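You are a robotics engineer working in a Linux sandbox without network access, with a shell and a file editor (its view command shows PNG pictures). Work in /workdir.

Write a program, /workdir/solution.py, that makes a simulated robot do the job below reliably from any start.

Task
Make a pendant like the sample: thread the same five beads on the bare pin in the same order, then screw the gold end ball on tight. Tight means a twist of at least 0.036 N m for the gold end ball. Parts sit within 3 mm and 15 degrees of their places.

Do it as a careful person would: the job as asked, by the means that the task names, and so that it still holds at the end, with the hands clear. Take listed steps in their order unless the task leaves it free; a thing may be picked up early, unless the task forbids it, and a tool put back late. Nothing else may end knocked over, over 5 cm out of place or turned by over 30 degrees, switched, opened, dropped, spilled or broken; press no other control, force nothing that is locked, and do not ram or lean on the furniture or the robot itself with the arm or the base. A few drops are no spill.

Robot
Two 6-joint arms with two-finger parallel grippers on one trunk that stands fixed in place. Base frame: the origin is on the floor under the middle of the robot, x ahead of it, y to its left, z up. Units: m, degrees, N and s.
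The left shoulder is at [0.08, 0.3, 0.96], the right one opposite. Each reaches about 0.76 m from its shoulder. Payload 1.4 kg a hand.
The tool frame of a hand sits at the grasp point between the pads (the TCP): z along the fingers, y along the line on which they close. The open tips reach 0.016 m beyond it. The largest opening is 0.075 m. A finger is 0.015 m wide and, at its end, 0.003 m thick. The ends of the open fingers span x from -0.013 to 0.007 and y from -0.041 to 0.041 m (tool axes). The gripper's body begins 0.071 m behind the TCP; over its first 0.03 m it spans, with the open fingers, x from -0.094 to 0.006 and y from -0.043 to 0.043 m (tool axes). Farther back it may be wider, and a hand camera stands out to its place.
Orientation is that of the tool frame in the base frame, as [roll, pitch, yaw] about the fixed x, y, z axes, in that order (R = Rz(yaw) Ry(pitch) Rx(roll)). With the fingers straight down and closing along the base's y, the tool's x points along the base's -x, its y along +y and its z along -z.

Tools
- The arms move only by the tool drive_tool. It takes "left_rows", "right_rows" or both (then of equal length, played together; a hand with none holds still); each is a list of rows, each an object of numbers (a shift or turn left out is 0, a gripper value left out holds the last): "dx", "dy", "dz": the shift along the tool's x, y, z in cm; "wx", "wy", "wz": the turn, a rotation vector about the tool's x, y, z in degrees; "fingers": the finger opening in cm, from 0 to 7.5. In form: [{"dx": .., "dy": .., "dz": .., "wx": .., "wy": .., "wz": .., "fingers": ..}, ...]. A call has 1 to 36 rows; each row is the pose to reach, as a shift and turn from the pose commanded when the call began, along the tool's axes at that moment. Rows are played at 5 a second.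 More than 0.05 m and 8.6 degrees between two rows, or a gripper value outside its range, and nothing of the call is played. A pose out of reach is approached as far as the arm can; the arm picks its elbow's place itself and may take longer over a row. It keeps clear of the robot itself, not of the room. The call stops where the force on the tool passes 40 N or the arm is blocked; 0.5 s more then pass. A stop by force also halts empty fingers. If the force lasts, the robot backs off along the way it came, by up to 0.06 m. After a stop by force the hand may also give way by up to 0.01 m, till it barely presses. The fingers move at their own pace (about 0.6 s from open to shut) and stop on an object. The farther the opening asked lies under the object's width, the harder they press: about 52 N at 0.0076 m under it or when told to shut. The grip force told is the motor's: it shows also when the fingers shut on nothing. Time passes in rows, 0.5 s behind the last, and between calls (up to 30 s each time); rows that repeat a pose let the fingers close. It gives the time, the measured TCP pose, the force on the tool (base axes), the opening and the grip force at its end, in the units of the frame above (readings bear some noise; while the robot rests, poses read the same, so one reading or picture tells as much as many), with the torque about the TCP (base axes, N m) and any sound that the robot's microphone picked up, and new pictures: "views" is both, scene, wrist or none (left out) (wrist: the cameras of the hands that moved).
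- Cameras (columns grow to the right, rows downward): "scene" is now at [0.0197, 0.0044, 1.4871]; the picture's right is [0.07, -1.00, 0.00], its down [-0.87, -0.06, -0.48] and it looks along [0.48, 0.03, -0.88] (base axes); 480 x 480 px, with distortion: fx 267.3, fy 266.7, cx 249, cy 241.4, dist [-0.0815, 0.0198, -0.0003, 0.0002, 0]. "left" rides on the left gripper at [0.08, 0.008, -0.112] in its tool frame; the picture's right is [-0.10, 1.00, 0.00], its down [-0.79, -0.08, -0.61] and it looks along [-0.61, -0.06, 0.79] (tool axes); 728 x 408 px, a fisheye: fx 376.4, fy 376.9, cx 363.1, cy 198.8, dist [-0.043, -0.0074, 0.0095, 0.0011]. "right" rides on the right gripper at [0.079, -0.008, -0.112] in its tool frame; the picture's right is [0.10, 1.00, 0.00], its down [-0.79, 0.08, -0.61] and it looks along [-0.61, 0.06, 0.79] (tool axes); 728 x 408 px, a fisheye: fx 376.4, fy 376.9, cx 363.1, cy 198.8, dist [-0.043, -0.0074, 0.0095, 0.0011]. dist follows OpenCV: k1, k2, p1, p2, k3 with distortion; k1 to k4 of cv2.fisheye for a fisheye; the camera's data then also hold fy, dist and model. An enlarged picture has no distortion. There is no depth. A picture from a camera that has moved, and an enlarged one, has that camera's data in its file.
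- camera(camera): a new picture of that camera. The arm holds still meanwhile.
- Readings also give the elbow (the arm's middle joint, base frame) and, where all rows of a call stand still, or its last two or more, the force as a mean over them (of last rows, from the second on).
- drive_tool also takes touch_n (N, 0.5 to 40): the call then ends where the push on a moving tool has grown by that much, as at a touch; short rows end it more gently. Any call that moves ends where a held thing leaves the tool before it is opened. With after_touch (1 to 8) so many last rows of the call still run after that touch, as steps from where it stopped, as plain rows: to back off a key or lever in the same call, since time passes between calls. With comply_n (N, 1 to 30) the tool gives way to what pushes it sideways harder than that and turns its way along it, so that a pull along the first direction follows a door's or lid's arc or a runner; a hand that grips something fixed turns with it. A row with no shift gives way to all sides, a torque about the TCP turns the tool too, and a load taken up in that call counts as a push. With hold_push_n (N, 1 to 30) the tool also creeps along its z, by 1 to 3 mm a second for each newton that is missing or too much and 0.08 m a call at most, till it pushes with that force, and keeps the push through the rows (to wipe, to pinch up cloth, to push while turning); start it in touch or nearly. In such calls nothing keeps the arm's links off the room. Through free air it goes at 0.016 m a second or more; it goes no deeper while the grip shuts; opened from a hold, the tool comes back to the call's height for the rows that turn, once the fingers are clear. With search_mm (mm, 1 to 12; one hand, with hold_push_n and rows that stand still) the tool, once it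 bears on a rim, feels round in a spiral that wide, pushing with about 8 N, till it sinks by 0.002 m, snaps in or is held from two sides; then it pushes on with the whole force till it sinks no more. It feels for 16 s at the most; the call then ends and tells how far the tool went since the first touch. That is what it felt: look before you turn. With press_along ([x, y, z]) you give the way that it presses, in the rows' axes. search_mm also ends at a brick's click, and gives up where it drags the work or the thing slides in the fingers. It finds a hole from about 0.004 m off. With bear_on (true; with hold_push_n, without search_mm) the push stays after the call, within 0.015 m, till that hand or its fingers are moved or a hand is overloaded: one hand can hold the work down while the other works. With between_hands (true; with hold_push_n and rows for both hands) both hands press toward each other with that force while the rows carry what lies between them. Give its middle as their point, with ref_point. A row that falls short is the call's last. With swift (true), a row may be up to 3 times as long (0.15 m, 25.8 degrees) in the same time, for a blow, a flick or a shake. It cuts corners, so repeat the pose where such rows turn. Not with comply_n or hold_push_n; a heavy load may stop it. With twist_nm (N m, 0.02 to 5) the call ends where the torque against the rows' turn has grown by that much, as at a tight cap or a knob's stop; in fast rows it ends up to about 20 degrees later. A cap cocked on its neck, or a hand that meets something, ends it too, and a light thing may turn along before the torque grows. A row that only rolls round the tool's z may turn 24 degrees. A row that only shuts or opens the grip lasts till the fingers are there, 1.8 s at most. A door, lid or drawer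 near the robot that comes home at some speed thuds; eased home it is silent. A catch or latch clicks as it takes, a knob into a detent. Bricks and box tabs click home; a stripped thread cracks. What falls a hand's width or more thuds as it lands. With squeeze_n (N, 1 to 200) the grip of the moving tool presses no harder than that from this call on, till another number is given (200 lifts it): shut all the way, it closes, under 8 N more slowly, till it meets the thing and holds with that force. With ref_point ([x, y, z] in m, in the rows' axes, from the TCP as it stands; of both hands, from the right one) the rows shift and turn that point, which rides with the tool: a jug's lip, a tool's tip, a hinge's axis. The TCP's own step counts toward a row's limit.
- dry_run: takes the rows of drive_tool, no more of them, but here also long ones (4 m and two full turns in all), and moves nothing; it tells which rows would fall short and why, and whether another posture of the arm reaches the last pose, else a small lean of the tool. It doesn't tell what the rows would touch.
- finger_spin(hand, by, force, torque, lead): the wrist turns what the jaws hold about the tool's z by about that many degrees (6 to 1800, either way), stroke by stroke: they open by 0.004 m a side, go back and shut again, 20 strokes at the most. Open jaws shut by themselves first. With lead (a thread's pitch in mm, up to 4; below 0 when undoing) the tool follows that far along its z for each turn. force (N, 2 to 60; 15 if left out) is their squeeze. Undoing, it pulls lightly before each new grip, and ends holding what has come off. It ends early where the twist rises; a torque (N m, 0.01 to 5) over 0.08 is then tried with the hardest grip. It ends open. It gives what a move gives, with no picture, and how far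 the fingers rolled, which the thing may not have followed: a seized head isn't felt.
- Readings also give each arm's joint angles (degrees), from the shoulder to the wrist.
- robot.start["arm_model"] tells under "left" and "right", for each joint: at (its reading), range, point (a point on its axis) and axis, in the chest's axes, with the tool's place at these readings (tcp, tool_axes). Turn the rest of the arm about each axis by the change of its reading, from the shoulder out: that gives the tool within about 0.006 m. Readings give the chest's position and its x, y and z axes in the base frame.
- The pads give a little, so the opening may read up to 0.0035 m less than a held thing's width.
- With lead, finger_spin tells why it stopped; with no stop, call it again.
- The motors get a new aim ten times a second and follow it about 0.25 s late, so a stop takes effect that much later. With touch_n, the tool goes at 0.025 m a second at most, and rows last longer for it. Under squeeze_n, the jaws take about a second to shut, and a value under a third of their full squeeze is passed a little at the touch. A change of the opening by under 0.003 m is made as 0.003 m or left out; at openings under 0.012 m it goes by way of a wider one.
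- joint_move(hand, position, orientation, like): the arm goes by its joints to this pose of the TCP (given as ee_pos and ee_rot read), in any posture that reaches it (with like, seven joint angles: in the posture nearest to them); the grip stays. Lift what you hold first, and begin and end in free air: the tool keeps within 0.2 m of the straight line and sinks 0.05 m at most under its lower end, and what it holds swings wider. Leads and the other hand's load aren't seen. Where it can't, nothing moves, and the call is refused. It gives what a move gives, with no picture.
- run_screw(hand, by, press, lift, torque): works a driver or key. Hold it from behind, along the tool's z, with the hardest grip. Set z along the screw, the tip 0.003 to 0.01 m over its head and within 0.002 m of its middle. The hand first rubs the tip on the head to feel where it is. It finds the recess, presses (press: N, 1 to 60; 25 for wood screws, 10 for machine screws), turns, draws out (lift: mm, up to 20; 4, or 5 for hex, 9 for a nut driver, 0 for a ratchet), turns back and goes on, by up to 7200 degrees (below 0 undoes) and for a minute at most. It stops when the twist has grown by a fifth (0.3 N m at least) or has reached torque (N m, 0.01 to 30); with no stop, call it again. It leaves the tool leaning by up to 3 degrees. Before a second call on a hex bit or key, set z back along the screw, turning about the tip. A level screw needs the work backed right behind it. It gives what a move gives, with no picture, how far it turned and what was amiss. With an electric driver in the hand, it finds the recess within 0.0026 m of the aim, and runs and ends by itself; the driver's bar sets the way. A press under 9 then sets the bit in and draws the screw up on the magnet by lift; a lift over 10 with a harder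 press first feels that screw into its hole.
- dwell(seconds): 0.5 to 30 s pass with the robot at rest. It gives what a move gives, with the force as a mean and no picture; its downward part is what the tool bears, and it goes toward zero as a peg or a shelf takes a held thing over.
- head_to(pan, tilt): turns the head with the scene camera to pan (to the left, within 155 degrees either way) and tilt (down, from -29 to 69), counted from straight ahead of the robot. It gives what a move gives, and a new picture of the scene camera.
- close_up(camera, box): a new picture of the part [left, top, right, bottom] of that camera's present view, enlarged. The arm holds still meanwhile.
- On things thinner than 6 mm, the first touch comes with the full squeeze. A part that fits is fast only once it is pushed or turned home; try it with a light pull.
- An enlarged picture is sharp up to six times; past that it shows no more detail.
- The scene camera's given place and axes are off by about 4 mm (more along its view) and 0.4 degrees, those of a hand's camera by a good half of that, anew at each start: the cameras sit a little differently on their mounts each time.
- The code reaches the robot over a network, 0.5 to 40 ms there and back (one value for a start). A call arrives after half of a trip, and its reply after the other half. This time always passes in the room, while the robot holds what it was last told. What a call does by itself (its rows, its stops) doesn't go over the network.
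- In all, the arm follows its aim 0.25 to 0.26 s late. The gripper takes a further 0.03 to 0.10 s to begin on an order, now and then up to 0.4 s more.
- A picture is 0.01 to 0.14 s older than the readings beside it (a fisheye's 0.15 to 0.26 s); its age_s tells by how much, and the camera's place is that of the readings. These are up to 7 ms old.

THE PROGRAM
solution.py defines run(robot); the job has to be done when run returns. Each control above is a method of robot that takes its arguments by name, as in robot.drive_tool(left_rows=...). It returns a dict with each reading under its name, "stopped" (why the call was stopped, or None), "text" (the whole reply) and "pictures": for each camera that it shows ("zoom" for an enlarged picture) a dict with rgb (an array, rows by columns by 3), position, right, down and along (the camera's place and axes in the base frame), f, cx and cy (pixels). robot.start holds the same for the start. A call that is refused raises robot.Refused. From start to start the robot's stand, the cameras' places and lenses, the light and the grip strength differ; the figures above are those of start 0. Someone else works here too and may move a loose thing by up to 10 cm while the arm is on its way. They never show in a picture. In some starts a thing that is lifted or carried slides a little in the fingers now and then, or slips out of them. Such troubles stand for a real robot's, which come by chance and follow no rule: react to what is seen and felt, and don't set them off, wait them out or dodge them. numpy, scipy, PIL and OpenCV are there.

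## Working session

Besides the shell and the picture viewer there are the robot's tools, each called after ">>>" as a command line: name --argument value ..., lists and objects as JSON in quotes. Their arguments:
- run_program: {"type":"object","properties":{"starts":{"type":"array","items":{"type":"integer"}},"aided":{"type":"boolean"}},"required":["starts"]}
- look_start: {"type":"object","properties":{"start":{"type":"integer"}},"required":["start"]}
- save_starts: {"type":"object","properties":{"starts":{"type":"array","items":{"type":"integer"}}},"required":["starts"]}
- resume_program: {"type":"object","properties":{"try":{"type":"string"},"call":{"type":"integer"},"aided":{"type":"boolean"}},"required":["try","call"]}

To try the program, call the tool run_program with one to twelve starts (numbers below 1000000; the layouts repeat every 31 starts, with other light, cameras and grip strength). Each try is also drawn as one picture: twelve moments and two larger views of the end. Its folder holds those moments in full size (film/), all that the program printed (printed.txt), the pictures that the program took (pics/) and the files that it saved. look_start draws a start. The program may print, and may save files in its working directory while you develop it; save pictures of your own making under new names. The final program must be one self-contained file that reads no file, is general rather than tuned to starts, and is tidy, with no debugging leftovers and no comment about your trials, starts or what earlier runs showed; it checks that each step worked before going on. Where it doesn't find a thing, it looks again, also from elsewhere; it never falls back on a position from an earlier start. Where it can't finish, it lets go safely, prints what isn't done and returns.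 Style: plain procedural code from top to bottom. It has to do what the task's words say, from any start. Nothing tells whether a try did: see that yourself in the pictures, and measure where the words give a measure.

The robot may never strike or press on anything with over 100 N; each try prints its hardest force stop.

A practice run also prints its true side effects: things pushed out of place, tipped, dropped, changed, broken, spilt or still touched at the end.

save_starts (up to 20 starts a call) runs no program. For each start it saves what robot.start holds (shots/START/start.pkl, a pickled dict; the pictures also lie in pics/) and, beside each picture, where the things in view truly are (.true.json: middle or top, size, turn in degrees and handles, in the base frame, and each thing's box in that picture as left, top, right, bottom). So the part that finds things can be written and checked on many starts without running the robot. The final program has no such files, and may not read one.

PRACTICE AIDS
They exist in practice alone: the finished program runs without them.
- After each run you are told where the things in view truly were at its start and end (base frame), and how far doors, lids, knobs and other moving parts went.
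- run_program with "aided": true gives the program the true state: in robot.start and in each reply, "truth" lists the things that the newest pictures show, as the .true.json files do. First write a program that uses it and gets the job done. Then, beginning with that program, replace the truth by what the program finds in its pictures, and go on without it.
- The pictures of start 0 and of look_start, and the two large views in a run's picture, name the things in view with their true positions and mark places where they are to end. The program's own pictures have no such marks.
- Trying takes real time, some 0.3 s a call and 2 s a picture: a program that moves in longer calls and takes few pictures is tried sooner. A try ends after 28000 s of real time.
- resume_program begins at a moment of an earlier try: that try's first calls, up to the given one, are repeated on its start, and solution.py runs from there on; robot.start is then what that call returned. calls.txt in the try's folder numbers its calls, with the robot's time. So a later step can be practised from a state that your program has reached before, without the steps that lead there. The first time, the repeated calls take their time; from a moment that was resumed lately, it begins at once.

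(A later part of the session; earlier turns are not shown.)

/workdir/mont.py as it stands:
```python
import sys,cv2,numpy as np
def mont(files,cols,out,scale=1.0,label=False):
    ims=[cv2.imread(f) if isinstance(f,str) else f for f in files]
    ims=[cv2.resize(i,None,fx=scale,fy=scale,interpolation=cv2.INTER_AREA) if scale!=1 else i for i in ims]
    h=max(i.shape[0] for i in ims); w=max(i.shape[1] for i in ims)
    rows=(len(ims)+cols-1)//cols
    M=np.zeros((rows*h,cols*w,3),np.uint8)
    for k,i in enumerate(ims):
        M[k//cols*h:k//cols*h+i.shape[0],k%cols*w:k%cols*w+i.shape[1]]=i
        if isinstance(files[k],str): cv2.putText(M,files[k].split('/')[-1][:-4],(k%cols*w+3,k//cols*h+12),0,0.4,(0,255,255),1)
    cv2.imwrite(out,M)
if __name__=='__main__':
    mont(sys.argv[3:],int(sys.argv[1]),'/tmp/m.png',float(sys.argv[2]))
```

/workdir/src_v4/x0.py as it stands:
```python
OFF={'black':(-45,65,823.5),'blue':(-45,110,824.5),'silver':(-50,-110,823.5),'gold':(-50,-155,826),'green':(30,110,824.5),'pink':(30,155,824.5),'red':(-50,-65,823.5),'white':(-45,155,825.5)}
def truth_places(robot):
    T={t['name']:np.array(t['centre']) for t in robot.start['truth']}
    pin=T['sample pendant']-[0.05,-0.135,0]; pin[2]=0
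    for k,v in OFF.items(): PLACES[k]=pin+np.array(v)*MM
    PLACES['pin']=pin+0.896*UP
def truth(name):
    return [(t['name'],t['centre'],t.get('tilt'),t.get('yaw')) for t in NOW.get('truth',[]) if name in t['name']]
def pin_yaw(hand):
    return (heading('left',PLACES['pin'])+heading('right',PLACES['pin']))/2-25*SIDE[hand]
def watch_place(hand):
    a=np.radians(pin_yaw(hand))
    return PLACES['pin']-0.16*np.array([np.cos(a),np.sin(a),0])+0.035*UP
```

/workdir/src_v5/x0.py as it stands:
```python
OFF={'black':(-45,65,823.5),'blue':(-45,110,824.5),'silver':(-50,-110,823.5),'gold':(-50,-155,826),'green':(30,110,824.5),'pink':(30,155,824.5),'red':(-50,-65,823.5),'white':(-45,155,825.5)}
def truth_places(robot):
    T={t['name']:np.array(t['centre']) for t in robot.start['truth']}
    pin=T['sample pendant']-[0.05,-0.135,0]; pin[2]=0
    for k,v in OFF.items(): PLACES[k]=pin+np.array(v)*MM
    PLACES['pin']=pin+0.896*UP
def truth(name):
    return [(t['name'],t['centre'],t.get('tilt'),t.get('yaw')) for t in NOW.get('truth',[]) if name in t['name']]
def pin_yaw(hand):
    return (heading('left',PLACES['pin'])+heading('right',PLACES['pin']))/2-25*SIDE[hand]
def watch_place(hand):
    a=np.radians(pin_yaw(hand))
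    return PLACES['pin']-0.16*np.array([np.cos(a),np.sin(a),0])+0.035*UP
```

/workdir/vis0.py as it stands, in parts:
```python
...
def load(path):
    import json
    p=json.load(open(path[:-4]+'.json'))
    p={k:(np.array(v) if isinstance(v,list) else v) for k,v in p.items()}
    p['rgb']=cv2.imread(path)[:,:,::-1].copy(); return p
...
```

```bash
cd /workdir; cat src/g_thread.py src/h_screw.py src/i_main.py; cat src/x16.py src/x18.py
```

```text
# ---------------------------------------------------------------- threading

def sight_pin(robot, hand):
    """From right above, with the held part beside the pin: the holder's top and the pin's tip."""
    place = over_pin(hand, 0.021)
    rise(robot, hand)
    glide(robot, hand, [above(place), place])
    pic = look(robot, hand, 0.7 * PLACES['pin'] + 0.3 * place, 0.028)
    top, score = track_holder(hand, pic, PLACES['pin'] - HOLDER_TO_TIP * UP, 12 * MM, spread(0.03, 25))
    tip, clear = find_tip(pic, top + HOLDER_TO_TIP * UP, 7 * MM)
    log('pin', HELD['name'], 'top', (top + HOLDER_TO_TIP * UP - PLACES['pin'])[:2] / MM, round(score, 2), 'z', round((top[2] + HOLDER_TO_TIP - PLACES['pin'][2]) / MM, 1), 'lean', (tip - top)[:2] / MM, round(clear, 2))  #D
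    if score < 0.4 or clear < 0.36:
        raise Trouble('the pin is not where it was')
    watch_part(hand, pic)
    return top, tip


def shoulder_drop(hand):
    """The shoulder's turn, and the hand's way, for each metre that this joint alone lowers the hand."""
    way = chain(hand, ARMS[hand]['q'], GRASP)[2][:3, 1]
    return np.array([0, -1, 0, 0, 0, 0]) / way[2], -way / way[2]


def landing(robot, hand, top, tip):
    """How high the held part's mouth is over the hidden tip, and the shift that would make it land there."""
    pic = look(robot, hand, 0.4 * top + 0.6 * tip, 0.026)
    watch_part(hand, pic)
    seen, score = track_holder(hand, pic, top, 9 * MM)
    if score < 0.4:
        raise Trouble('the pin is not where it was')
    miss = tip + at_height(pic, seen, top[2]) - top - true_pose(hand, HELD['mouth'])[0]
    log('  gap', round(-miss[2] / MM, 1), 'off', (miss + min(miss[2], 0) * shoulder_drop(hand)[1])[:2] / MM, 'lag', round((true_pose(hand)[0] - aimed_pose(hand)[0])[2] / MM, 1), 'holder', round(score, 2), (seen - top)[:2] / MM, 'held', HELD['middle'] / MM, LAST['score'], 'size', round(LAST['size'], 1), truth_of(HELD['name']))  #D
    return -miss[2], (miss + min(miss[2], 0) * shoulder_drop(hand)[1])[:2]


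def lower(robot, hand, top, tip):
    """Let the part down by the shoulder alone, which strays least: a bead till it is well on, the ball till it sits.

    Gives whether it got there. A ball that is stopped right over the pin sits on it, and would carry it off.
    """
    ball = HELD['name'] == 'gold'
    for step in [7 * MM] + [3 * MM] * 12:
        move(robot, hand, ARMS[hand]['aim'] + np.outer((0.5, 1), step * shoulder_drop(hand)[0]))
        gap, off = landing(robot, hand, top, tip)
        stray = np.linalg.norm(off)
        if true_pose(hand)[0][2] - aimed_pose(hand)[0][2] > 11 * MM:
            return gap < ((0.5 if stray < 1.8 * MM else -2) if ball else -5) * MM
        if gap < -half_height(HELD['name']) - (6 if ball else 3.5) * MM:
            return True
        if gap > 0 and stray > (1.4 if gap > 2 * MM else 2) * MM:
            return False
    return False


def align(robot, hand, top, tip):
    """Bring the held part to rest over the tip. Gives whether that worked."""
    aim = tip + 0.011 * UP
    for k in range(20):
        settle(robot, hand, overhead(hand, aim, HELD['mouth']))
        gap, off = landing(robot, hand, top, tip)
        if gap < 12 * MM and np.linalg.norm(off) < (0.7 + 0.03 * k) * MM:
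            return not HELD['askew']
        aim = aim + patience(k) * np.r_[off, 8.5 * MM - gap]
    return False


def thread(robot, hand):
    """Set the held part on the pin and let it go. One that won't go on is put down, to be gripped anew."""
    name = HELD['name']
    for _ in range(6):
        top, tip = sight_pin(robot, hand)
        if HELD['askew']:
            break
        if align(robot, hand, top, tip) and lower(robot, hand, top, tip):
            set_fingers(robot, hand, 0.028)
            HELD.clear()
            rise(robot, hand)
            return
        log('FAILED attempt')  #D
    put_down(robot, hand)
    raise Trouble(f'the {name} part did not go on the pin')


def on_pin(robot, hand, name, level):
    """Whether a part sits on the pin, with its middle that high over the tip."""
    expected = PLACES['pin'] + level * UP
    seen, score = find_bead(look(robot, hand, expected, 0.026), name, expected, 14 * MM)
    log('RESULT', name, truth_of(name), round(score, 2), (seen - expected)[:2] / MM)  #D
    return score > 0.3


# ---------------------------------------------------------------- screwing

def sight_ball(robot, hand, ball, search):
    """Look at the ball on the pin from the side. Gives the picture and the point of the ray to it."""
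    pic = look(robot, hand, ball)
    seen, score = match(pic, ball, bead_outlines('gold', pic, ball), search, 0.2 * MM, spread(0.04, 5))
    seen, score = match(pic, seen, bead_outlines('gold', pic, seen), 0.6 * MM, 0.08 * MM, spread(0.03, 7), tag='ball')
    log('   ball', round(score, 2), np.array(view_axes(pic, ball)) @ (seen - ball) / MM, truth_of('gold'), truth_of('bare'))  #D
    if score < 0.25:
        raise Trouble('the gold ball is not on the pin')
    return pic, pic['position'] + unit(seen - pic['position']) * np.linalg.norm(ball - pic['position'])


def face_ball(robot, hand, ball, yaw):
    """Change to the posture that can turn about the pin, and fit the arm's model to it."""
    zero, sightings = ARMS[hand]['zero'], []
    swing(robot, hand, joints_for(hand, ball + 0.06 * UP, attitude(yaw), SIDE_JOINTS, GRASP) - zero, 0.04)
    for turn, height in ((0, 0.02), (STROKE, 0.012), (-STROKE, 0.012), (0, 0.012)):
        travel(robot, hand, [(ball + height * UP, attitude(yaw + turn))])
        settle(robot, hand, ARMS[hand]['aim'])
        sightings.append(record(hand, ball, *sight_ball(robot, hand, ball, 15 * MM)))
        fit_zeros(hand, sightings, zero, 1)


def stroke(robot, hand, ball, yaw, aim, grasp, squeeze):
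    """Grip the ball, turn it clockwise and let go. Gives the next aim, and the twist felt unless the grip was lost."""
    tool = attitude(yaw + STROKE)
    travel(robot, hand, [(aim, tool)], 0.026)
    for k in range(12):
        settle(robot, hand, path_through(hand, [(aim, tool)])[0])
        miss = sight_ball(robot, hand, ball, 6 * MM)[1] - true_pose(hand, grasp)[0]
        log('   miss', miss / MM, round(miss @ tool[:, 1] / MM, 1))  #D
        aim = aim + 0.5 * miss
        if np.linalg.norm(miss[:2]) < (1.5 + 0.1 * k) * MM and abs(miss[2]) < (2 + 0.1 * k) * MM:
            break
    set_fingers(robot, hand, 0, squeeze_n=squeeze)
    twists = []
    for turn in np.linspace(STROKE, -STROKE, 5)[1:]:
        if NOW[hand + '_opening'] < EMPTY or NOW['stopped']:
            break
        poses = line(aimed_pose(hand), (aim - 5 * MM * UP, attitude(yaw + turn)), 2 * MM)
        if not play(robot, hand, path_through(hand, poses + poses[-1:])):
            twists.append(NOW[hand + '_moment'][2])
    log('twist', squeeze, twists, NOW[hand + '_wrist_force'], (true_pose(hand, grasp)[0] - ball) / MM)  #D
    set_fingers(robot, hand, 0.026)
    return aim, np.mean(twists) if len(twists) == 4 else None


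def screw(robot, hand, twists):
    """Turn the ball stroke by stroke, till the fingers slip on it at several times the twist asked for."""
    ball = PLACES['pin'] + 1 * MM * UP
    yaw = heading(hand, ball)
    face_ball(robot, hand, ball, yaw)
    aim, grasp = ball, GRASP
    for _ in range(45 - len(twists)):
        aim, twist = stroke(robot, hand, ball, yaw, aim, grasp, 10 if len(twists) < 4 else 25)
        log('STROKE', len(twists), twist and round(twist, 3))  #D
        if twist is None:
            grasp = np.maximum(grasp - [0, 0, 0.8 * MM], 0.75 * GRASP)
            continue
        twists.append(twist)
        if len(twists) > 6 and min(twists[-2:]) > np.median(twists[:-2]) + 0.05:
            return
    raise Trouble('the gold ball did not come tight')


# ---------------------------------------------------------------- the job

def prepare(robot):
    wake(robot)
    for hand in OTHER:
        place, tool = true_pose(hand)
        travel(robot, hand, [(place + 0.09 * UP, tool)], 0.034)
        calibrated = calibrate_mount(robot, hand)
        park(robot, hand)
        if not (calibrated or calibrate_mount(robot, hand)):
            raise Trouble(f'the {hand} camera does not show its fingertips')


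def read_sample(robot):
    for first in range(len(HEAD_VIEWS)):
        survey(robot, SHAPES, SHAPES, first)
        order = read_stack(robot, PLACES['sample'])
        if order:
            return order
    raise Trouble('the beads of the sample could not be told')


def hand_for(name):
    """The hand that has room by a part and has to stretch least for it and for the pin."""
    def ease(hand):
        elbows = [overhead(hand, above(PLACES.get(thing, PLACES['pin'])))[2] for thing in ('pin', name)]
        cramped = name in PLACES and clearance(hand, PLACES[name] - STAND_HEIGHT * UP) < 0
        return min(elbows) + 0.2 * max(elbows) - 60 * cramped
    return max(OTHER, key=ease)


def bring(robot, hand):
    """Bring a hand over the board, with the other out of its way."""
    park(robot, OTHER[hand])
    arm = ARMS[hand]
    if arm['parked']:
        arm['parked'] = False
        if arm['sightings']:
            swing(robot, hand, overhead(hand, over_pin(hand, 0.05)))
        else:
            register(robot, hand)


def register_hands(robot, parts):
    """Fit each hand that is needed to the board, while all the parts are still there to be seen."""
    for _ in range(3):
        try:
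            for hand in reversed(dict.fromkeys(map(hand_for, parts))):
                bring(robot, hand)
            return
        except Trouble as trouble:
            print(f'{trouble}; looking again')
            survey(robot, SHAPES, parts)
    raise Trouble('the hands did not find the board')


def add_part(robot, name, threaded):
    """Put a part on the pin over those that are threaded; the ball is screwed tight too.

    After a mishap the board is looked over anew, and the work goes on from where the part is then.
    """
    level = BALL_SEAT if name == 'gold' else 2 * sum(map(half_height, threaded)) + half_height(name) - PIN_LENGTH
    twists = []
    for attempt in range(6):
        try:
            if attempt or name not in PLACES:
                loose = [part for part in SHAPES if part not in threaded + [HELD.get('name')]]
                survey(robot, loose, [] if HELD else [name])
            hand = HELD['hand'] if HELD else hand_for(name)
            log('HAND', name, hand)  #D
            bring(robot, hand)
            if HELD or not (attempt and on_pin(robot, hand, name, level)):
                if not HELD:
                    pick(robot, hand, name)
                thread(robot, hand)
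                if not on_pin(robot, hand, name, level):
                    raise Trouble(f'the {name} part did not stay on the pin')
            if name == 'gold':
                store('placed', hand=hand)  #D
                screw(robot, hand, twists)
            return
        except Trouble as trouble:
            print(f'{trouble}; looking again')
            log('TROUBLE', trouble)  #D
            if HELD and NOW[HELD['hand'] + '_opening'] < EMPTY:
                HELD.clear()
    raise Trouble(f'the {name} part could not be put in its place')


def check_pendant(robot, order):
    for first in range(len(HEAD_VIEWS)):
        survey(robot, first=first)
        if read_stack(robot, PLACES['pin']) == order:
            return
    raise Trouble('the pendant does not look like the sample')


def let_go(robot):
    """Set a held part down, and take the hands away."""
    for hand in OTHER:
        try:
            if HELD.get('hand') == hand:
                bring(robot, hand)
                put_down(robot, hand)
            set_fingers(robot, hand, 0.03)
            park(robot, hand)
        except (Trouble, robot.Refused) as trouble:
            print(f'the {hand} hand could not be taken away: {trouble}')


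def run(robot):
    order, threaded = None, []
    try:
        prepare(robot)
        order = read_sample(robot)
        LAST['pin'] = true_pin(robot); log('map error', (PLACES['pin'] - LAST['pin']) / MM)  #D
        register_hands(robot, order + ['gold'])
        for name in order + ['gold']:
            add_part(robot, name, threaded)
            threaded.append(name)
        check_pendant(robot, order)
        print('Done:', ', '.join(order), 'and the gold ball, screwed tight.')
    except (Trouble, robot.Refused) as trouble:
        let_go(robot)
        missing = [name for name in (order or ['the beads']) + ['gold'] if name not in threaded]
        print(f'Not done: {trouble}. Not in place: {", ".join(missing) or "nothing that is known"}.')
def truth_of(name):
    for t in NOW.get('seen truth') or []:
        if name in t['name']: return ((np.array(t['centre'])-LAST['pin'])/MM).round().astype(int).tolist(),t.get('tilt')
def store(name,**k):
    pickle.dump((ARMS,PLACES,BOARD,LAST,k),open(name+'.pkl','wb')); log('STORED',name)
def true_pin(robot):
    T={t['name']:np.array(t['centre']) for t in robot.start.get('truth',[])}
    if 'sample pendant' in T: return np.r_[T['sample pendant'][:2]-[0.05,-0.135],0.896]
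    return np.r_[(PLACES['pin'][:2]/0.025).round()*0.025,0.896]
_thread=thread; DROPPED=set()
def thread(robot,hand):
    name=HELD['name']
    if name not in DROPPED:
        DROPPED.add(name); k=len(DROPPED)+LAST.setdefault('k',int(abs(robot.start['left_ee_pos'][0])*1e4)%3)
        if name=='gold' or k%3==0:
            log('INJECT put_down',name); put_down(robot,hand); raise Trouble('injected')
        o=HELD['rest']*[1,1,0]+[0.022,0,0]; o=o*(1-0.028/np.linalg.norm(o))+[0.012*(o[0]<0),0,0]
        rise(robot,hand); glide(robot,hand,[above(PLACES['pin']+o)]); log('INJECT drop',name)
        set_fingers(robot,hand,0.03); set_fingers(robot,hand,0.0)
    _thread(robot,hand)
```

```bash
cd /workdir; for s in 0 3 7; do echo == $s; grep -E "INJECT|TROUBLE|RESULT|first|gripped|HAND|FAILED|survey|stopped" runs/040_start$s/dbg.txt | awk '{ if ($2=="survey") {printf "%s ", $3; next} print }' | cut -c1-220 | head -70; cat runs/040_start$s/printed.txt | tail -12; done
```

```text
== 0
green pink blue red white gold silver black   60.1 HAND green left
  64.8 first green 0.76 vs map [-1.98 -0.87] ([30, 110, -72], 0)
  80.0   gripped [0.98 0.21 9.25] ([30, 110, -72], 0)
  81.9 INJECT put_down green
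  91.1 TROUBLE injected
green pink blue red white gold silver black  100.8 HAND green left
 118.6 RESULT green ([9, 110, -82], 0) 0.03 [ 1.66 -3.15]
 122.8 first green 0.82 vs map [5.24 1.  ] ([9, 110, -82], 0)
 196.0 TROUBLE the fingers did not settle round the green part
green pink blue red white gold silver black  207.0 HAND green left
 224.7 RESULT green ([9, 110, -82], 0) 0.02 [-3.19 -3.01]
 228.6 first green 0.82 vs map [5.34 1.27] ([9, 110, -82], 0)
 249.2   gripped [-1.62  0.07 11.89] ([9, 110, -82], 0)
 279.8 RESULT green ([0, -1, -55], 0) 0.62 [-0.96 -2.56]
 279.8 HAND silver right
 294.7 first silver 0.66 vs map [ 1.18 -2.79] ([-50, -110, -73], 0)
 305.0   gripped [-1.65 -0.43 10.35] ([-50, -110, -73], 0)
 312.2 INJECT drop silver
 319.2 TROUBLE the silver part is not in the fingers
pink blue red white gold silver black  326.5 HAND silver right
 342.9 RESULT silver ([-28, -86, -83], 0) 0.19 [-10.34  10.5 ]
 347.0 first silver 0.77 vs map [ 6.77 -3.09] ([-18, -80, -82], 2)
 352.0 TROUBLE the silver part is not where it was
pink blue red white gold silver black  361.7 HAND silver right
 377.9 RESULT silver ([59, -36, -83], 0) 0.19 [-10.15  10.22]
 380.3 first silver 0.72 vs map [ 8.06 -0.42] ([59, -36, -83], 0)
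 380.3 TROUBLE the silver part lies too close to a holder
pink blue red white gold silver black  387.6 HAND silver right
 404.7 RESULT silver ([59, -36, -83], 0) 0.2 [  8.94 -13.18]
 407.1 first silver 0.73 vs map [ 7.68 -0.35] ([59, -36, -83], 0)
 407.1 TROUBLE the silver part lies too close to a holder
pink blue red white gold silver black  414.3 HAND silver right
 431.5 RESULT silver ([59, -36, -83], 0) 0.19 [  8.86 -13.56]
 433.8 first silver 0.72 vs map [ 7.76 -0.68] ([59, -36, -83], 0)
 433.8 TROUBLE the silver part lies too close to a holder
pink blue red white gold silver black  441.1 HAND silver right
 457.9 RESULT silver ([59, -36, -83], 0) 0.19 [-10.03  10.63]
 460.1 first silver 0.7 vs map [ 7.82 -0.5 ] ([59, -36, -83], 0)
 460.1 TROUBLE the silver part lies too close to a holder
injected; looking again
the fingers did not settle round the green part; looking again
the silver part is not in the fingers; looking again
the silver part is not where it was; looking again
the silver part lies too close to a holder; looking again
the silver part lies too close to a holder; looking again
the silver part lies too close to a holder; looking again
the silver part lies too close to a holder; looking again
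Not done: the silver part could not be put in its place. Not in place: silver, white, pink, black, gold.
== 3
green pink blue red white gold silver black   42.6 HAND green right
  47.1 first green 0.79 vs map [-3.12  3.32] ([30, 110, -72], 0)
  62.3   gripped [-1.05  0.01 10.07] ([30, 110, -72], 0)
  64.3 INJECT put_down green
  73.8 TROUBLE injected
green pink blue red white gold silver black   84.3 HAND green right
 101.9 RESULT green ([9, 109, -82], 0) 0.02 [ 1.31 -0.93]
 106.0 first green 0.51 vs map [ -7.57 -15.96] ([-20, 67, -82], 0)
 110.9 TROUBLE the green part is not where it was
green pink blue red white gold silver black  120.9 HAND green right
 136.8 RESULT green ([-21, 66, -82], 0) 0.02 [ 0.67 -0.92]
 140.5 first green 0.83 vs map [3.78 1.14] ([-21, 66, -82], 0)
 150.5   gripped [-1.04 -4.79 10.59] ([-21, 66, -82], 0)
 176.7 RESULT green ([1, 0, -55], 0) 0.63 [ 0.25 -0.79]
 176.7 HAND silver right
 181.1 first silver 0.63 vs map [-1.33 -1.1 ] ([-50, -110, -73], 0)
 200.7   gripped [-0.31  0.98  9.97] ([-50, -110, -73], 0)
 207.9 INJECT drop silver
 214.8 TROUBLE the silver part is not in the fingers
pink blue red white gold silver black  220.8 HAND silver right
 236.2 RESULT silver ([-28, -85, -83], 0) 0.07 [ 0.62 -2.89]
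 240.5 first silver 0.74 vs map [ 5.96 -4.88] ([-28, -85, -83], 0)
 251.1   gripped [-2.31  3.12 13.99] ([-28, -85, -83], 0)
 273.0 FAILED attempt
 298.8 RESULT silver ([0, 0, -45], 0) 0.64 [ 0.38 -1.08]
 298.8 HAND white right
 303.7 first white 0.87 vs map [-3.84  4.19] ([-45, 155, -71], 0)
 313.8   gripped [-0.02 -0.04 10.81] ([-45, 155, -71], 0)
 320.8 INJECT drop white
 328.4 TROUBLE the white part is not in the fingers
pink blue red white gold black  334.3 HAND white right
 347.1 RESULT white ([-28, 133, -81], 0) 0.21 [ 1.06 -0.01]
 351.5 first white 0.89 vs map [3.55 3.36] ([-28, 133, -81], 0)
 425.7 TROUBLE the fingers did not settle round the white part
pink blue red white gold black  436.6 HAND white right
 450.5 RESULT white ([-30, 131, -81], 0) 0.23 [ 0.16 -0.39]
 454.7 first white 0.89 vs map [4.18 3.12] ([-30, 131, -81], 0)
 478.4   gripped [ 0.9  -3.82 11.19] ([-30, 131, -81], 0)
 507.1 RESULT white ([-1, -2, -34], 0) 0.67 [ 1.59 -0.53]
 507.1 HAND pink right
 511.7 first pink 0.82 vs map [-2.22  2.85] ([28, 153, -72], 0)
 521.4   gripped [ 0.03  1.   10.49] ([28, 153, -72], 0)
 523.4 INJECT put_down pink
 532.9 TROUBLE injected
pink blue red gold black  543.8 HAND pink right
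 554.9 RESULT pink ([6, 152, -82], 0) 0.04 [0.89 0.07]
 559.7 first pink 0.84 vs map [4.93 3.07] ([6, 152, -82], 0)
 575.2   gripped [-0.58 -0.11 11.18] ([6, 152, -82], 0)
 600.7 RESULT pink ([-2, -1, -22], 0) 0.75 [ 0.32 -0.31]
 600.7 HAND black right
 605.0 first black 0.17 vs map [-24.99 -13.03] ([-47, 64, -73], 0)
 605.0 TROUBLE the black part is not where it was
blue red gold black  611.6 HAND black right
 621.4 RESULT black ([-47, 64, -73], 0) 0.06 [ -8.95 -11.06]
 625.0 first black 0.8 vs map [-0.68  0.87] ([-47, 64, -73], 0)
 634.8   gripped [-1.93 -0.49 11.  ] ([-47, 64, -73], 0)
 641.9 INJECT drop black
 648.1 TROUBLE the black part is not in the fingers
blue red gold black  653.8 HAND black right
 662.6 RESULT black ([-24, 45, -83], 0) 0.07 [ -8.96 -10.46]
 666.0 first black 0.83 vs map [8.27 0.47] ([-24, 45, -83], 0)
 684.6   gripped [-2.91  0.17 12.01] ([-24, 45, -83], 0)
 712.2 RESULT black ([-1, -2, -12], 0) 0.69 [ 0.68 -0.52]
 712.2 HAND gold right
 717.0 first gold 0.76 vs map [-1.14 -2.97] ([-50, -157, -70], 0)
 727.2   gripped [-0.16 -0.04 10.69] ([-50, -157, -70], 0)
 729.3 INJECT put_down gold
 738.4 TROUBLE injected
blue red gold  746.0 HAND gold right
 754.3 RESULT gold ([-71, -156, -80], 0) 0.51 [0.1 1. ]
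the white part is not in the fingers; looking again
the fingers did not settle round the white part; looking again
injected; looking again
the black part is not where it was; looking again
the black part is not in the fingers; looking again
injected; looking again
the gold ball did not come tight; looking again
the gold ball did not come tight; looking again
the gold ball did not come tight; looking again
the gold ball did not come tight; looking again
the gold ball did not come tight; looking again
Not done: the gold part could not be put in its place. Not in place: gold.
== 7
green pink blue red white gold silver black   65.7 HAND green left
  70.5 first green 0.77 vs map [-2.62 -1.5 ] ([30, 110, -72], 0)
  85.9   gripped [0.54 0.91 8.7 ] ([30, 110, -72], 0)
  92.9 INJECT drop green
  99.8 TROUBLE the green part is not in the fingers
green pink blue red white gold silver black  108.8 HAND green left
 127.2 RESULT green ([22, 86, -82], 0) 0.02 [ 2.01 -3.82]
 131.3 first green 0.83 vs map [5.99 0.94] ([22, 86, -82], 0)
 141.3   gripped [-1.82  0.14 11.38] ([22, 86, -82], 0)
 178.6 RESULT green ([1, 0, -55], 0) 0.67 [ 1.63 -3.02]
 178.6 HAND silver right
 197.2 first silver 0.67 vs map [ 1.04 -2.23] ([-50, -110, -73], 0)
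 210.7   gripped [-0.26 -0.27 10.2 ] ([-50, -110, -73], 0)
 217.8 INJECT drop silver
 225.2 TROUBLE the silver part is not in the fingers
pink blue red white gold silver black  234.3 HAND silver right
 254.0 RESULT silver ([-28, -88, -83], 0) 0.19 [-9.51 10.6 ]
 258.2 first silver 0.8 vs map [ 7.94 -2.69] ([-28, -88, -83], 0)
 337.0   gripped [-2.6   8.27 13.2 ] ([-28, -88, -83], 0)
 355.8 TROUBLE the silver part did not go on the pin
pink blue red white gold silver black  366.6 HAND silver right
 384.4 RESULT silver ([-27, -88, -83], 0) 0.2 [-8.3  10.57]
 388.3 first silver 0.54 vs map [ 9.15 -2.67] ([-27, -88, -83], 0)
 414.0   gripped [-2.45 -0.5  13.24] ([-27, -88, -83], 0)
 456.6 RESULT silver ([0, -2, -45], 0) 0.68 [2.49 0.66]
 456.6 HAND white left
 475.6 first white 0.87 vs map [-3.06  2.69] ([-45, 154, -71], 0)
 485.3   gripped [0.27 0.15 8.72] ([-45, 154, -71], 0)
 487.4 INJECT put_down white
 496.9 TROUBLE injected
pink blue red white gold black  506.6 HAND white left
 524.1 RESULT white ([-68, 154, -81], 0) 0.22 [ 0.7  -5.69]
 529.1 first white 0.6 vs map [4.14 6.1 ] ([-68, 154, -81], 0)
 538.9   gripped [-0.69  0.19 11.32] ([-68, 154, -81], 0)
 569.8 RESULT white ([0, -1, -34], 0) 0.76 [ 3.6  -3.09]
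 569.8 HAND pink left
 574.3 first pink 0.83 vs map [-1.21 -1.72] ([30, 154, -72], 0)
 587.0   gripped [-0.11 -0.82 10.51] ([30, 154, -72], 0)
 594.2 INJECT drop pink
 601.5 TROUBLE the pink part is not in the fingers
pink blue red gold black  610.2 HAND pink left
 624.0 RESULT pink ([21, 129, -82], 0) 0.05 [ 2.37 -2.33]
 628.7 first pink 0.84 vs map [7.05 1.6 ] ([21, 129, -82], 0)
 702.1 TROUBLE the fingers did not settle round the pink part
pink blue red gold black  715.4 HAND pink left
 728.5 RESULT pink ([21, 135, -82], 0) 0.04 [ 0.87 -3.03]
 733.0 first pink 0.84 vs map [4.96 1.15] ([21, 135, -82], 0)
 754.1   gripped [-0.97  0.12 11.72] ([21, 135, -82], 0)
 801.7 RESULT pink ([1, 0, -22], 0) 0.73 [ 1.   -3.19]
 801.7 HAND black left
 805.7 first black 0.68 vs map [-3.4   3.09] ([-43, 65, -73], 0)
 815.4   gripped [0.99 0.2  8.92] ([-43, 65, -73], 0)
 822.5 INJECT drop black
 829.2 TROUBLE the black part is not in the fingers
blue red gold black  838.2 HAND black left
 851.0 RESULT black ([-21, 44, -83], 0) 0.34 [-0.32 -2.34]
 851.0 HAND gold right
 869.8 first gold 0.76 vs map [ 1.34 -1.75] ([-49, -156, -70], 0)
 887.8   gripped [0.15 0.23 9.66] ([-49, -156, -70], 0)
 889.8 INJECT put_down gold
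 899.3 TROUBLE injected
blue red gold  908.9 HAND gold right
 921.2 RESULT gold ([-70, -155, -80], 0) 0.17 [-0.46  1.87]
 926.0 first gold 0.78 vs map [ 8.84 -5.17] ([-70, -155, -80], 0)
 941.5   gripped [-1.52 -0.59 10.35] ([-70, -155, -80], 0)
 977.2 RESULT gold ([1, -1, 2], 0) 0.78 [0.3  1.04]
the green part is not in the fingers; looking again
the silver part is not in the fingers; looking again
the silver part did not go on the pin; looking again
injected; looking again
the pink part is not in the fingers; looking again
the fingers did not settle round the pink part; looking again
the black part is not in the fingers; looking again
injected; looking again
Not done: the pendant does not look like the sample. Not in place: nothing that is known.
```

```bash
cd /workdir; ls runs/040_start0 | head -20; ls runs/040_start0/film
```

```text
calls.txt
d001_tip.jpg
d002_tip.jpg
d003_tip.jpg
d004_tip.jpg
d005_gold.jpg
d006_gold.jpg
d007_green.jpg
d008_pink.jpg
d009_blue.jpg
d010_red.jpg
d011_white.jpg
d012_gold.jpg
d013_silver.jpg
d014_black.jpg
d015_gold.jpg
d016_green.jpg
d017_pink.jpg
d018_blue.jpg
d019_red.jpg
00_0s.png
01_33s.png
02_60s.png
03_85s.png
04_119s.png
05_149s.png
06_191s.png
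07_239s.png
08_302s.png
09_362s.png
10_414s.png
11_469s.png
```

```bash
cd /workdir; cat t_clear.py off.py marg.py ed.py; python3 -c "
import json,glob
for f in sorted(glob.glob('shots/0/pics/*scene*.true.json')+glob.glob('shots/0/*scene*.true.json')):
    d=json.load(open(f))
    for t in (d if isinstance(d,list) else d.get('things',d)): print({k:v for k,v in t.items() if k!='box'})
"
```

```text
exec(open('/workdir/off.py').read())
class R: pass
r=R(); r.start=pickle.load(open('/workdir/shots/0/start.pkl','rb')); wake(r)
exec(open('/workdir/src/x0.py').read())
BOARD['axes']=rotation([0,0,90])
def clearance(hand, place):
    origin, tool, _ = chain(hand, overhead(hand, place) + ARMS[hand]['zero'])
    gaps=[]
    for tip in (PLACES['pin'], PLACES['sample']):
        stack=np.linspace(tip, tip-HOLDER_TO_TIP*UP, 8)
        hold=tip-HOLDER_TO_TIP*UP+np.array([(i*a,j*b,-c) for a,b,c in HOLDER for i in (-1,0,1) for j in (-1,0,1)])*MM@BOARD['axes'].T
        for pts,rad in ((stack,9),(hold,0)):
            x,y,z=((pts-origin)@tool/MM).T
            gaps.append(np.max([z-16,x-6,-94-x,(z-20-x)/1.41,np.abs(y)-np.minimum(43,24-0.4*z)],0).min()-rad)
    return min(gaps)
for xy in ((425,0),(475,50),(425,50),(425,-150),(475,-100),(425,-50),(375,-50),(525,0),(475,0)):
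    PLACES['pin']=pin=np.r_[xy,896]*MM; PLACES['sample']=pin+[.05,-.135,0]; out=[]
    for n in ('green','silver','white','pink','black','gold','blue','red'):
        PLACES[n]=b=np.r_[xy,0]*MM+np.array(OFF[n])*MM; h=hand_for(n)
        out.append(f'{n[:3]} {h[0]}{clearance(h,b):.0f}/{clearance(OTHER[h],b):.0f}')
    print(xy,out)
PLACES['pin']=pin=np.array([.425,0,.896]); PLACES['sample']=pin+[.05,-.135,0]
for dx in range(60,-81,-20):
    print(f'{dx:4d}',' '.join(''.join(h[0] if clearance(h,pin+np.array([dx,dy,-80])*MM)>2 else '.' for h in OTHER) for dy in range(160,-161,-20)))
import os,sys,glob,json,shutil
sys.path.insert(0,'/workdir')
from vis0 import load,pixel_ray
from mont import mont
shutil.rmtree('/tmp/off',ignore_errors=True); os.makedirs('/tmp/off'); os.chdir('/tmp/off')
exec(''.join(open('/workdir/src/'+f).read() for f in sorted(os.listdir('/workdir/src')) if f[1]=='_' and f[0]<'x'))
def show(cols,scale,pat='*'): mont([cv2.imread(f) for f in sorted(glob.glob(f'/tmp/off/d*{pat}.jpg'))],cols,'/tmp/m.png',scale)
def zoom(f):
    d=json.load(open(f[:-3]+'json')); d={k:(np.array(v) if isinstance(v,list) else v) for k,v in d.items()}; d['rgb']=cv2.imread(f)[:,:,::-1]; return d
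import sys,re,glob,numpy as np
def nums(s): return [float(x) for x in re.findall(r'-?\d+\.?\d*',s.replace('np.float64','').replace('np.float32',''))]
M={}
def add(k,v,d): M.setdefault(k,[]).append((v,d))
for pat in sys.argv[1:]:
  for d in sorted(glob.glob('/workdir/runs/'+pat+'*')):
    t=d.split('_start')[1]; L=[l[7:].strip() for l in open(d+'/dbg.txt').read().split('\n')]
    st=[l for l in L if l.startswith('stack')]
    for k,l in enumerate(st):
        n=nums(l); key='sample' if k==0 else 'final'
        add(key+' ball',n[0],t); add(key+' misfit',n[1],t); add(key+' lead',round(n[2]-n[1],2),t)
    picks=0; tw=[]
    for l in L:
        n=nums(l)
        if l.startswith('mount'): add('mount scale',round(n[3],3),t); add('mount shift',round(np.linalg.norm(n[:3]),1),t)
        if l.startswith('survey'): add('survey '+l.split()[1],n[-1],t)
        if l.startswith('holder ['): add('holder' if abs(n[0])>100 else 'register holder',n[-1],t)
        if l.startswith('holder [') and abs(n[0])<100: add('register dz',n[2],t)
        if l.startswith('board'): add('board ratio',round(n[0]/n[1],2),t)
        if l.startswith('first'): add('first score',n[0],t); add('first off',round(np.hypot(n[1],n[2]),1),t); picks=0
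        if l.startswith('pick'): picks+=1; add('pick score',n[4],t)
        if l.startswith('gripped'): add('picks',picks,t)
        if l.startswith('pin '): add('pin holder',n[2],t); add('pin z',n[3],t); add('lean',round(np.hypot(n[4],n[5]),1),t); add('tip',n[6],t); add('pin off',round(np.hypot(n[0],n[1]),1),t)
        if l.startswith('gap'): add('land holder',nums(l.split('holder')[1])[0],t); add('held score',nums(l.split('held')[1])[3],t)
        if l.startswith('mouth'): add('mouth',n[0],t); add('tilt',round(np.hypot(n[1],n[2])),t)
        if l.startswith('RESULT'): add('release score',n[-3],t); add('release off',round(np.hypot(*n[-2:]),1),t)
        if l.startswith('ball '): add('ball score',n[0],t)
        if l.startswith('STROKE'): tw.append(n[1] if len(n)>1 else None)
        if l.startswith('TROUBLE'): print(t,l)
    add('fails',sum(l.startswith('FAILED') for l in L),t); add('lost grips',tw.count(None),t); tw=[x for x in tw if x is not None]
    if len(tw)>8: add('strokes',len(tw),t); add('free max',max(tw[:-3]),t); add('tight',tw[-1],t)
for k,v in M.items():
    v.sort(); print(f'{k:16s} n={len(v):3d} low',' '.join(f'{a}({b})' for a,b in v[:2]),'| med',v[len(v)//2][0],'| high',' '.join(f'{a}({b})' for a,b in v[-2:]))
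def sub(f,a,b):
    s=open('/workdir/src/'+f).read(); assert s.count(a)==1,(f,a,s.count(a)); open('/workdir/src/'+f,'w').write(s.replace(a,b))
{'name': 'green glass bead', 'centre': [0.455, 0.11, 0.824], 'size': [0.016, 0.015, 0.011], 'yaw': -90.0, 'tilt': 0, 'foot_top_z': [0.819, 0.83]}
{'name': 'fluted silver bead', 'centre': [0.375, -0.11, 0.823], 'size': [0.015, 0.014, 0.009], 'yaw': -90.0, 'tilt': 0, 'foot_top_z': [0.819, 0.828]}
{'name': 'white pearl bead', 'centre': [0.38, 0.155, 0.825], 'size': [0.017, 0.016, 0.013], 'yaw': -90.0, 'tilt': 0, 'foot_top_z': [0.819, 0.832]}
{'name': 'pink glass bead', 'centre': [0.455, 0.155, 0.824], 'size': [0.016, 0.015, 0.011], 'yaw': -90.0, 'tilt': 0, 'foot_top_z': [0.819, 0.83]}
{'name': 'black glass bead', 'centre': [0.38, 0.065, 0.823], 'size': [0.014, 0.013, 0.009], 'yaw': -90.0, 'tilt': 0, 'foot_top_z': [0.819, 0.828]}
{'name': 'gold end ball', 'centre': [0.375, -0.155, 0.826], 'size': [0.014, 0.014, 0.014], 'yaw': -90.0, 'tilt': 0, 'foot_top_z': [0.819, 0.832]}
{'name': 'sample pendant', 'centre': [0.475, -0.135, 0.861], 'size': [0.017, 0.016, 0.084], 'yaw': -90.0, 'tilt': 0, 'foot_top_z': [0.819, 0.903]}
{'name': 'blue glass bead', 'centre': [0.38, 0.11, 0.824], 'size': [0.016, 0.015, 0.011], 'yaw': -90.0, 'tilt': 0, 'foot_top_z': [0.819, 0.83]}
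{'name': 'packing drawer', 'centre': [0.503, 0.25, 0.699], 'handles': [[0.316, 0.25, 0.714]], 'moves': 'slides', 'axis': [-1.0, 0.0, 0.0], 'now': 0.0, 'shut_open': [0.0, 0.28]}
{'name': 'red glass bead', 'centre': [0.375, -0.065, 0.823], 'size': [0.014, 0.013, 0.009], 'yaw': -90.0, 'tilt': 0, 'foot_top_z': [0.819, 0.828]}
{'name': 'terminal enter key', 'centre': [0.601, -0.174, 0.827], 'handles': [[0.601, -0.174, 0.828]], 'moves': 'slides', 'axis': [0.0, 0.0, -1.0], 'now': -0.0, 'shut_open': [0.0, 0.002]}
{'name': 'terminal zero key', 'centre': [0.601, -0.15, 0.827], 'handles': [[0.601, -0.15, 0.828]], 'moves': 'slides', 'axis': [0.0, 0.0, -1.0], 'now': -0.0, 'shut_open': [0.0, 0.002]}
{'name': 'terminal nine key', 'centre': [0.622, -0.174, 0.827], 'handles': [[0.622, -0.174, 0.828]], 'moves': 'slides', 'axis': [0.0, 0.0, -1.0], 'now': -0.0, 'shut_open': [0.0, 0.002]}
{'name': 'terminal clear key', 'centre': [0.601, -0.126, 0.827], 'handles': [[0.601, -0.126, 0.828]], 'moves': 'slides', 'axis': [0.0, 0.0, -1.0], 'now': -0.0, 'shut_open': [0.0, 0.002]}
{'name': 'terminal eight key', 'centre': [0.622, -0.15, 0.827], 'handles': [[0.622, -0.15, 0.828]], 'moves': 'slides', 'axis': [0.0, 0.0, -1.0], 'now': -0.0, 'shut_open': [0.0, 0.002]}
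{'name': 'terminal six key', 'centre': [0.643, -0.174, 0.827], 'handles': [[0.643, -0.174, 0.828]], 'moves': 'slides', 'axis': [0.0, 0.0, -1.0], 'now': -0.0, 'shut_open': [0.0, 0.002]}
```

View /workdir/runs/040_start3/film/03_85s.png

```text
The path /workdir/runs/040_start3/film/03_85s.png does not exist. Please provide a valid path.
```

```bash
cd /workdir; ls runs/040_start3/film runs/040_start3 | grep -v "^d[0-9]" ; ls runs/040_start3/pics | head -30; ls runs/040_start3/pics | wc -l; sed -n 1,12p runs/040_start3/calls.txt; cat src/x0.py
```

```text
runs/040_start3:
calls.txt
dbg.txt
film
film.png
pics
placed.pkl
printed.txt
solution.py

runs/040_start3/film:
00_0s.png
01_60s.png
02_121s.png
03_209s.png
04_328s.png
05_487s.png
06_691s.png
07_830s.png
08_1023s.png
09_1262s.png
10_1530s.png
11_1702s.png
000_left.json
000_left.png
000_right.json
000_right.png
000_scene.json
000_scene.png
002_zoom.json
002_zoom.png
006_zoom.json
006_zoom.png
009_scene.json
009_scene.png
010_zoom.json
010_zoom.png
011_zoom.json
011_zoom.png
012_zoom.json
012_zoom.png
013_zoom.json
013_zoom.png
016_right.json
016_right.png
019_zoom.json
019_zoom.png
022_zoom.json
022_zoom.png
026_zoom.json
026_zoom.png
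029_zoom.json
029_zoom.png
590
1 1.6 s drive_tool
2 1.6 s close_up
3 8.8 s drive_tool
4 10.4 s drive_tool
5 10.4 s close_up
6 17.6 s drive_tool
7 19.0 s head_to
8 19.2 s close_up
9 19.4 s close_up
10 19.4 s close_up
11 33.3 s close_up
12 37.6 s drive_tool
OFF={'black':(-45,65,823.5),'blue':(-45,110,824.5),'silver':(-50,-110,823.5),'gold':(-50,-155,826),'green':(30,110,824.5),'pink':(30,155,824.5),'red':(-50,-65,823.5),'white':(-45,155,825.5)}
def truth_places(robot):
    T={t['name']:np.array(t['centre']) for t in robot.start['truth']}
    pin=T['sample pendant']-[0.05,-0.135,0]; pin[2]=0
    for k,v in OFF.items(): PLACES[k]=pin+np.array(v)*MM
    PLACES['pin']=pin+0.896*UP
def truth(name):
    return [(t['name'],t['centre'],t.get('tilt'),t.get('yaw')) for t in NOW.get('truth',[]) if name in t['name']]
def pin_yaw(hand):
    return (heading('left',PLACES['pin'])+heading('right',PLACES['pin']))/2-25*SIDE[hand]
def watch_place(hand):
    a=np.radians(pin_yaw(hand))
    return PLACES['pin']-0.16*np.array([np.cos(a),np.sin(a),0])+0.035*UP
```

```bash
cd /workdir; python3 mont.py 2 0.7 runs/040_start3/pics/010_zoom.png runs/040_start3/film/02_121s.png runs/040_start3/film/04_328s.png runs/040_start3/film/05_487s.png; python3 -c "
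import cv2;print(cv2.imread('/tmp/m.png').shape)"
```

```text
(672, 896, 3)
```

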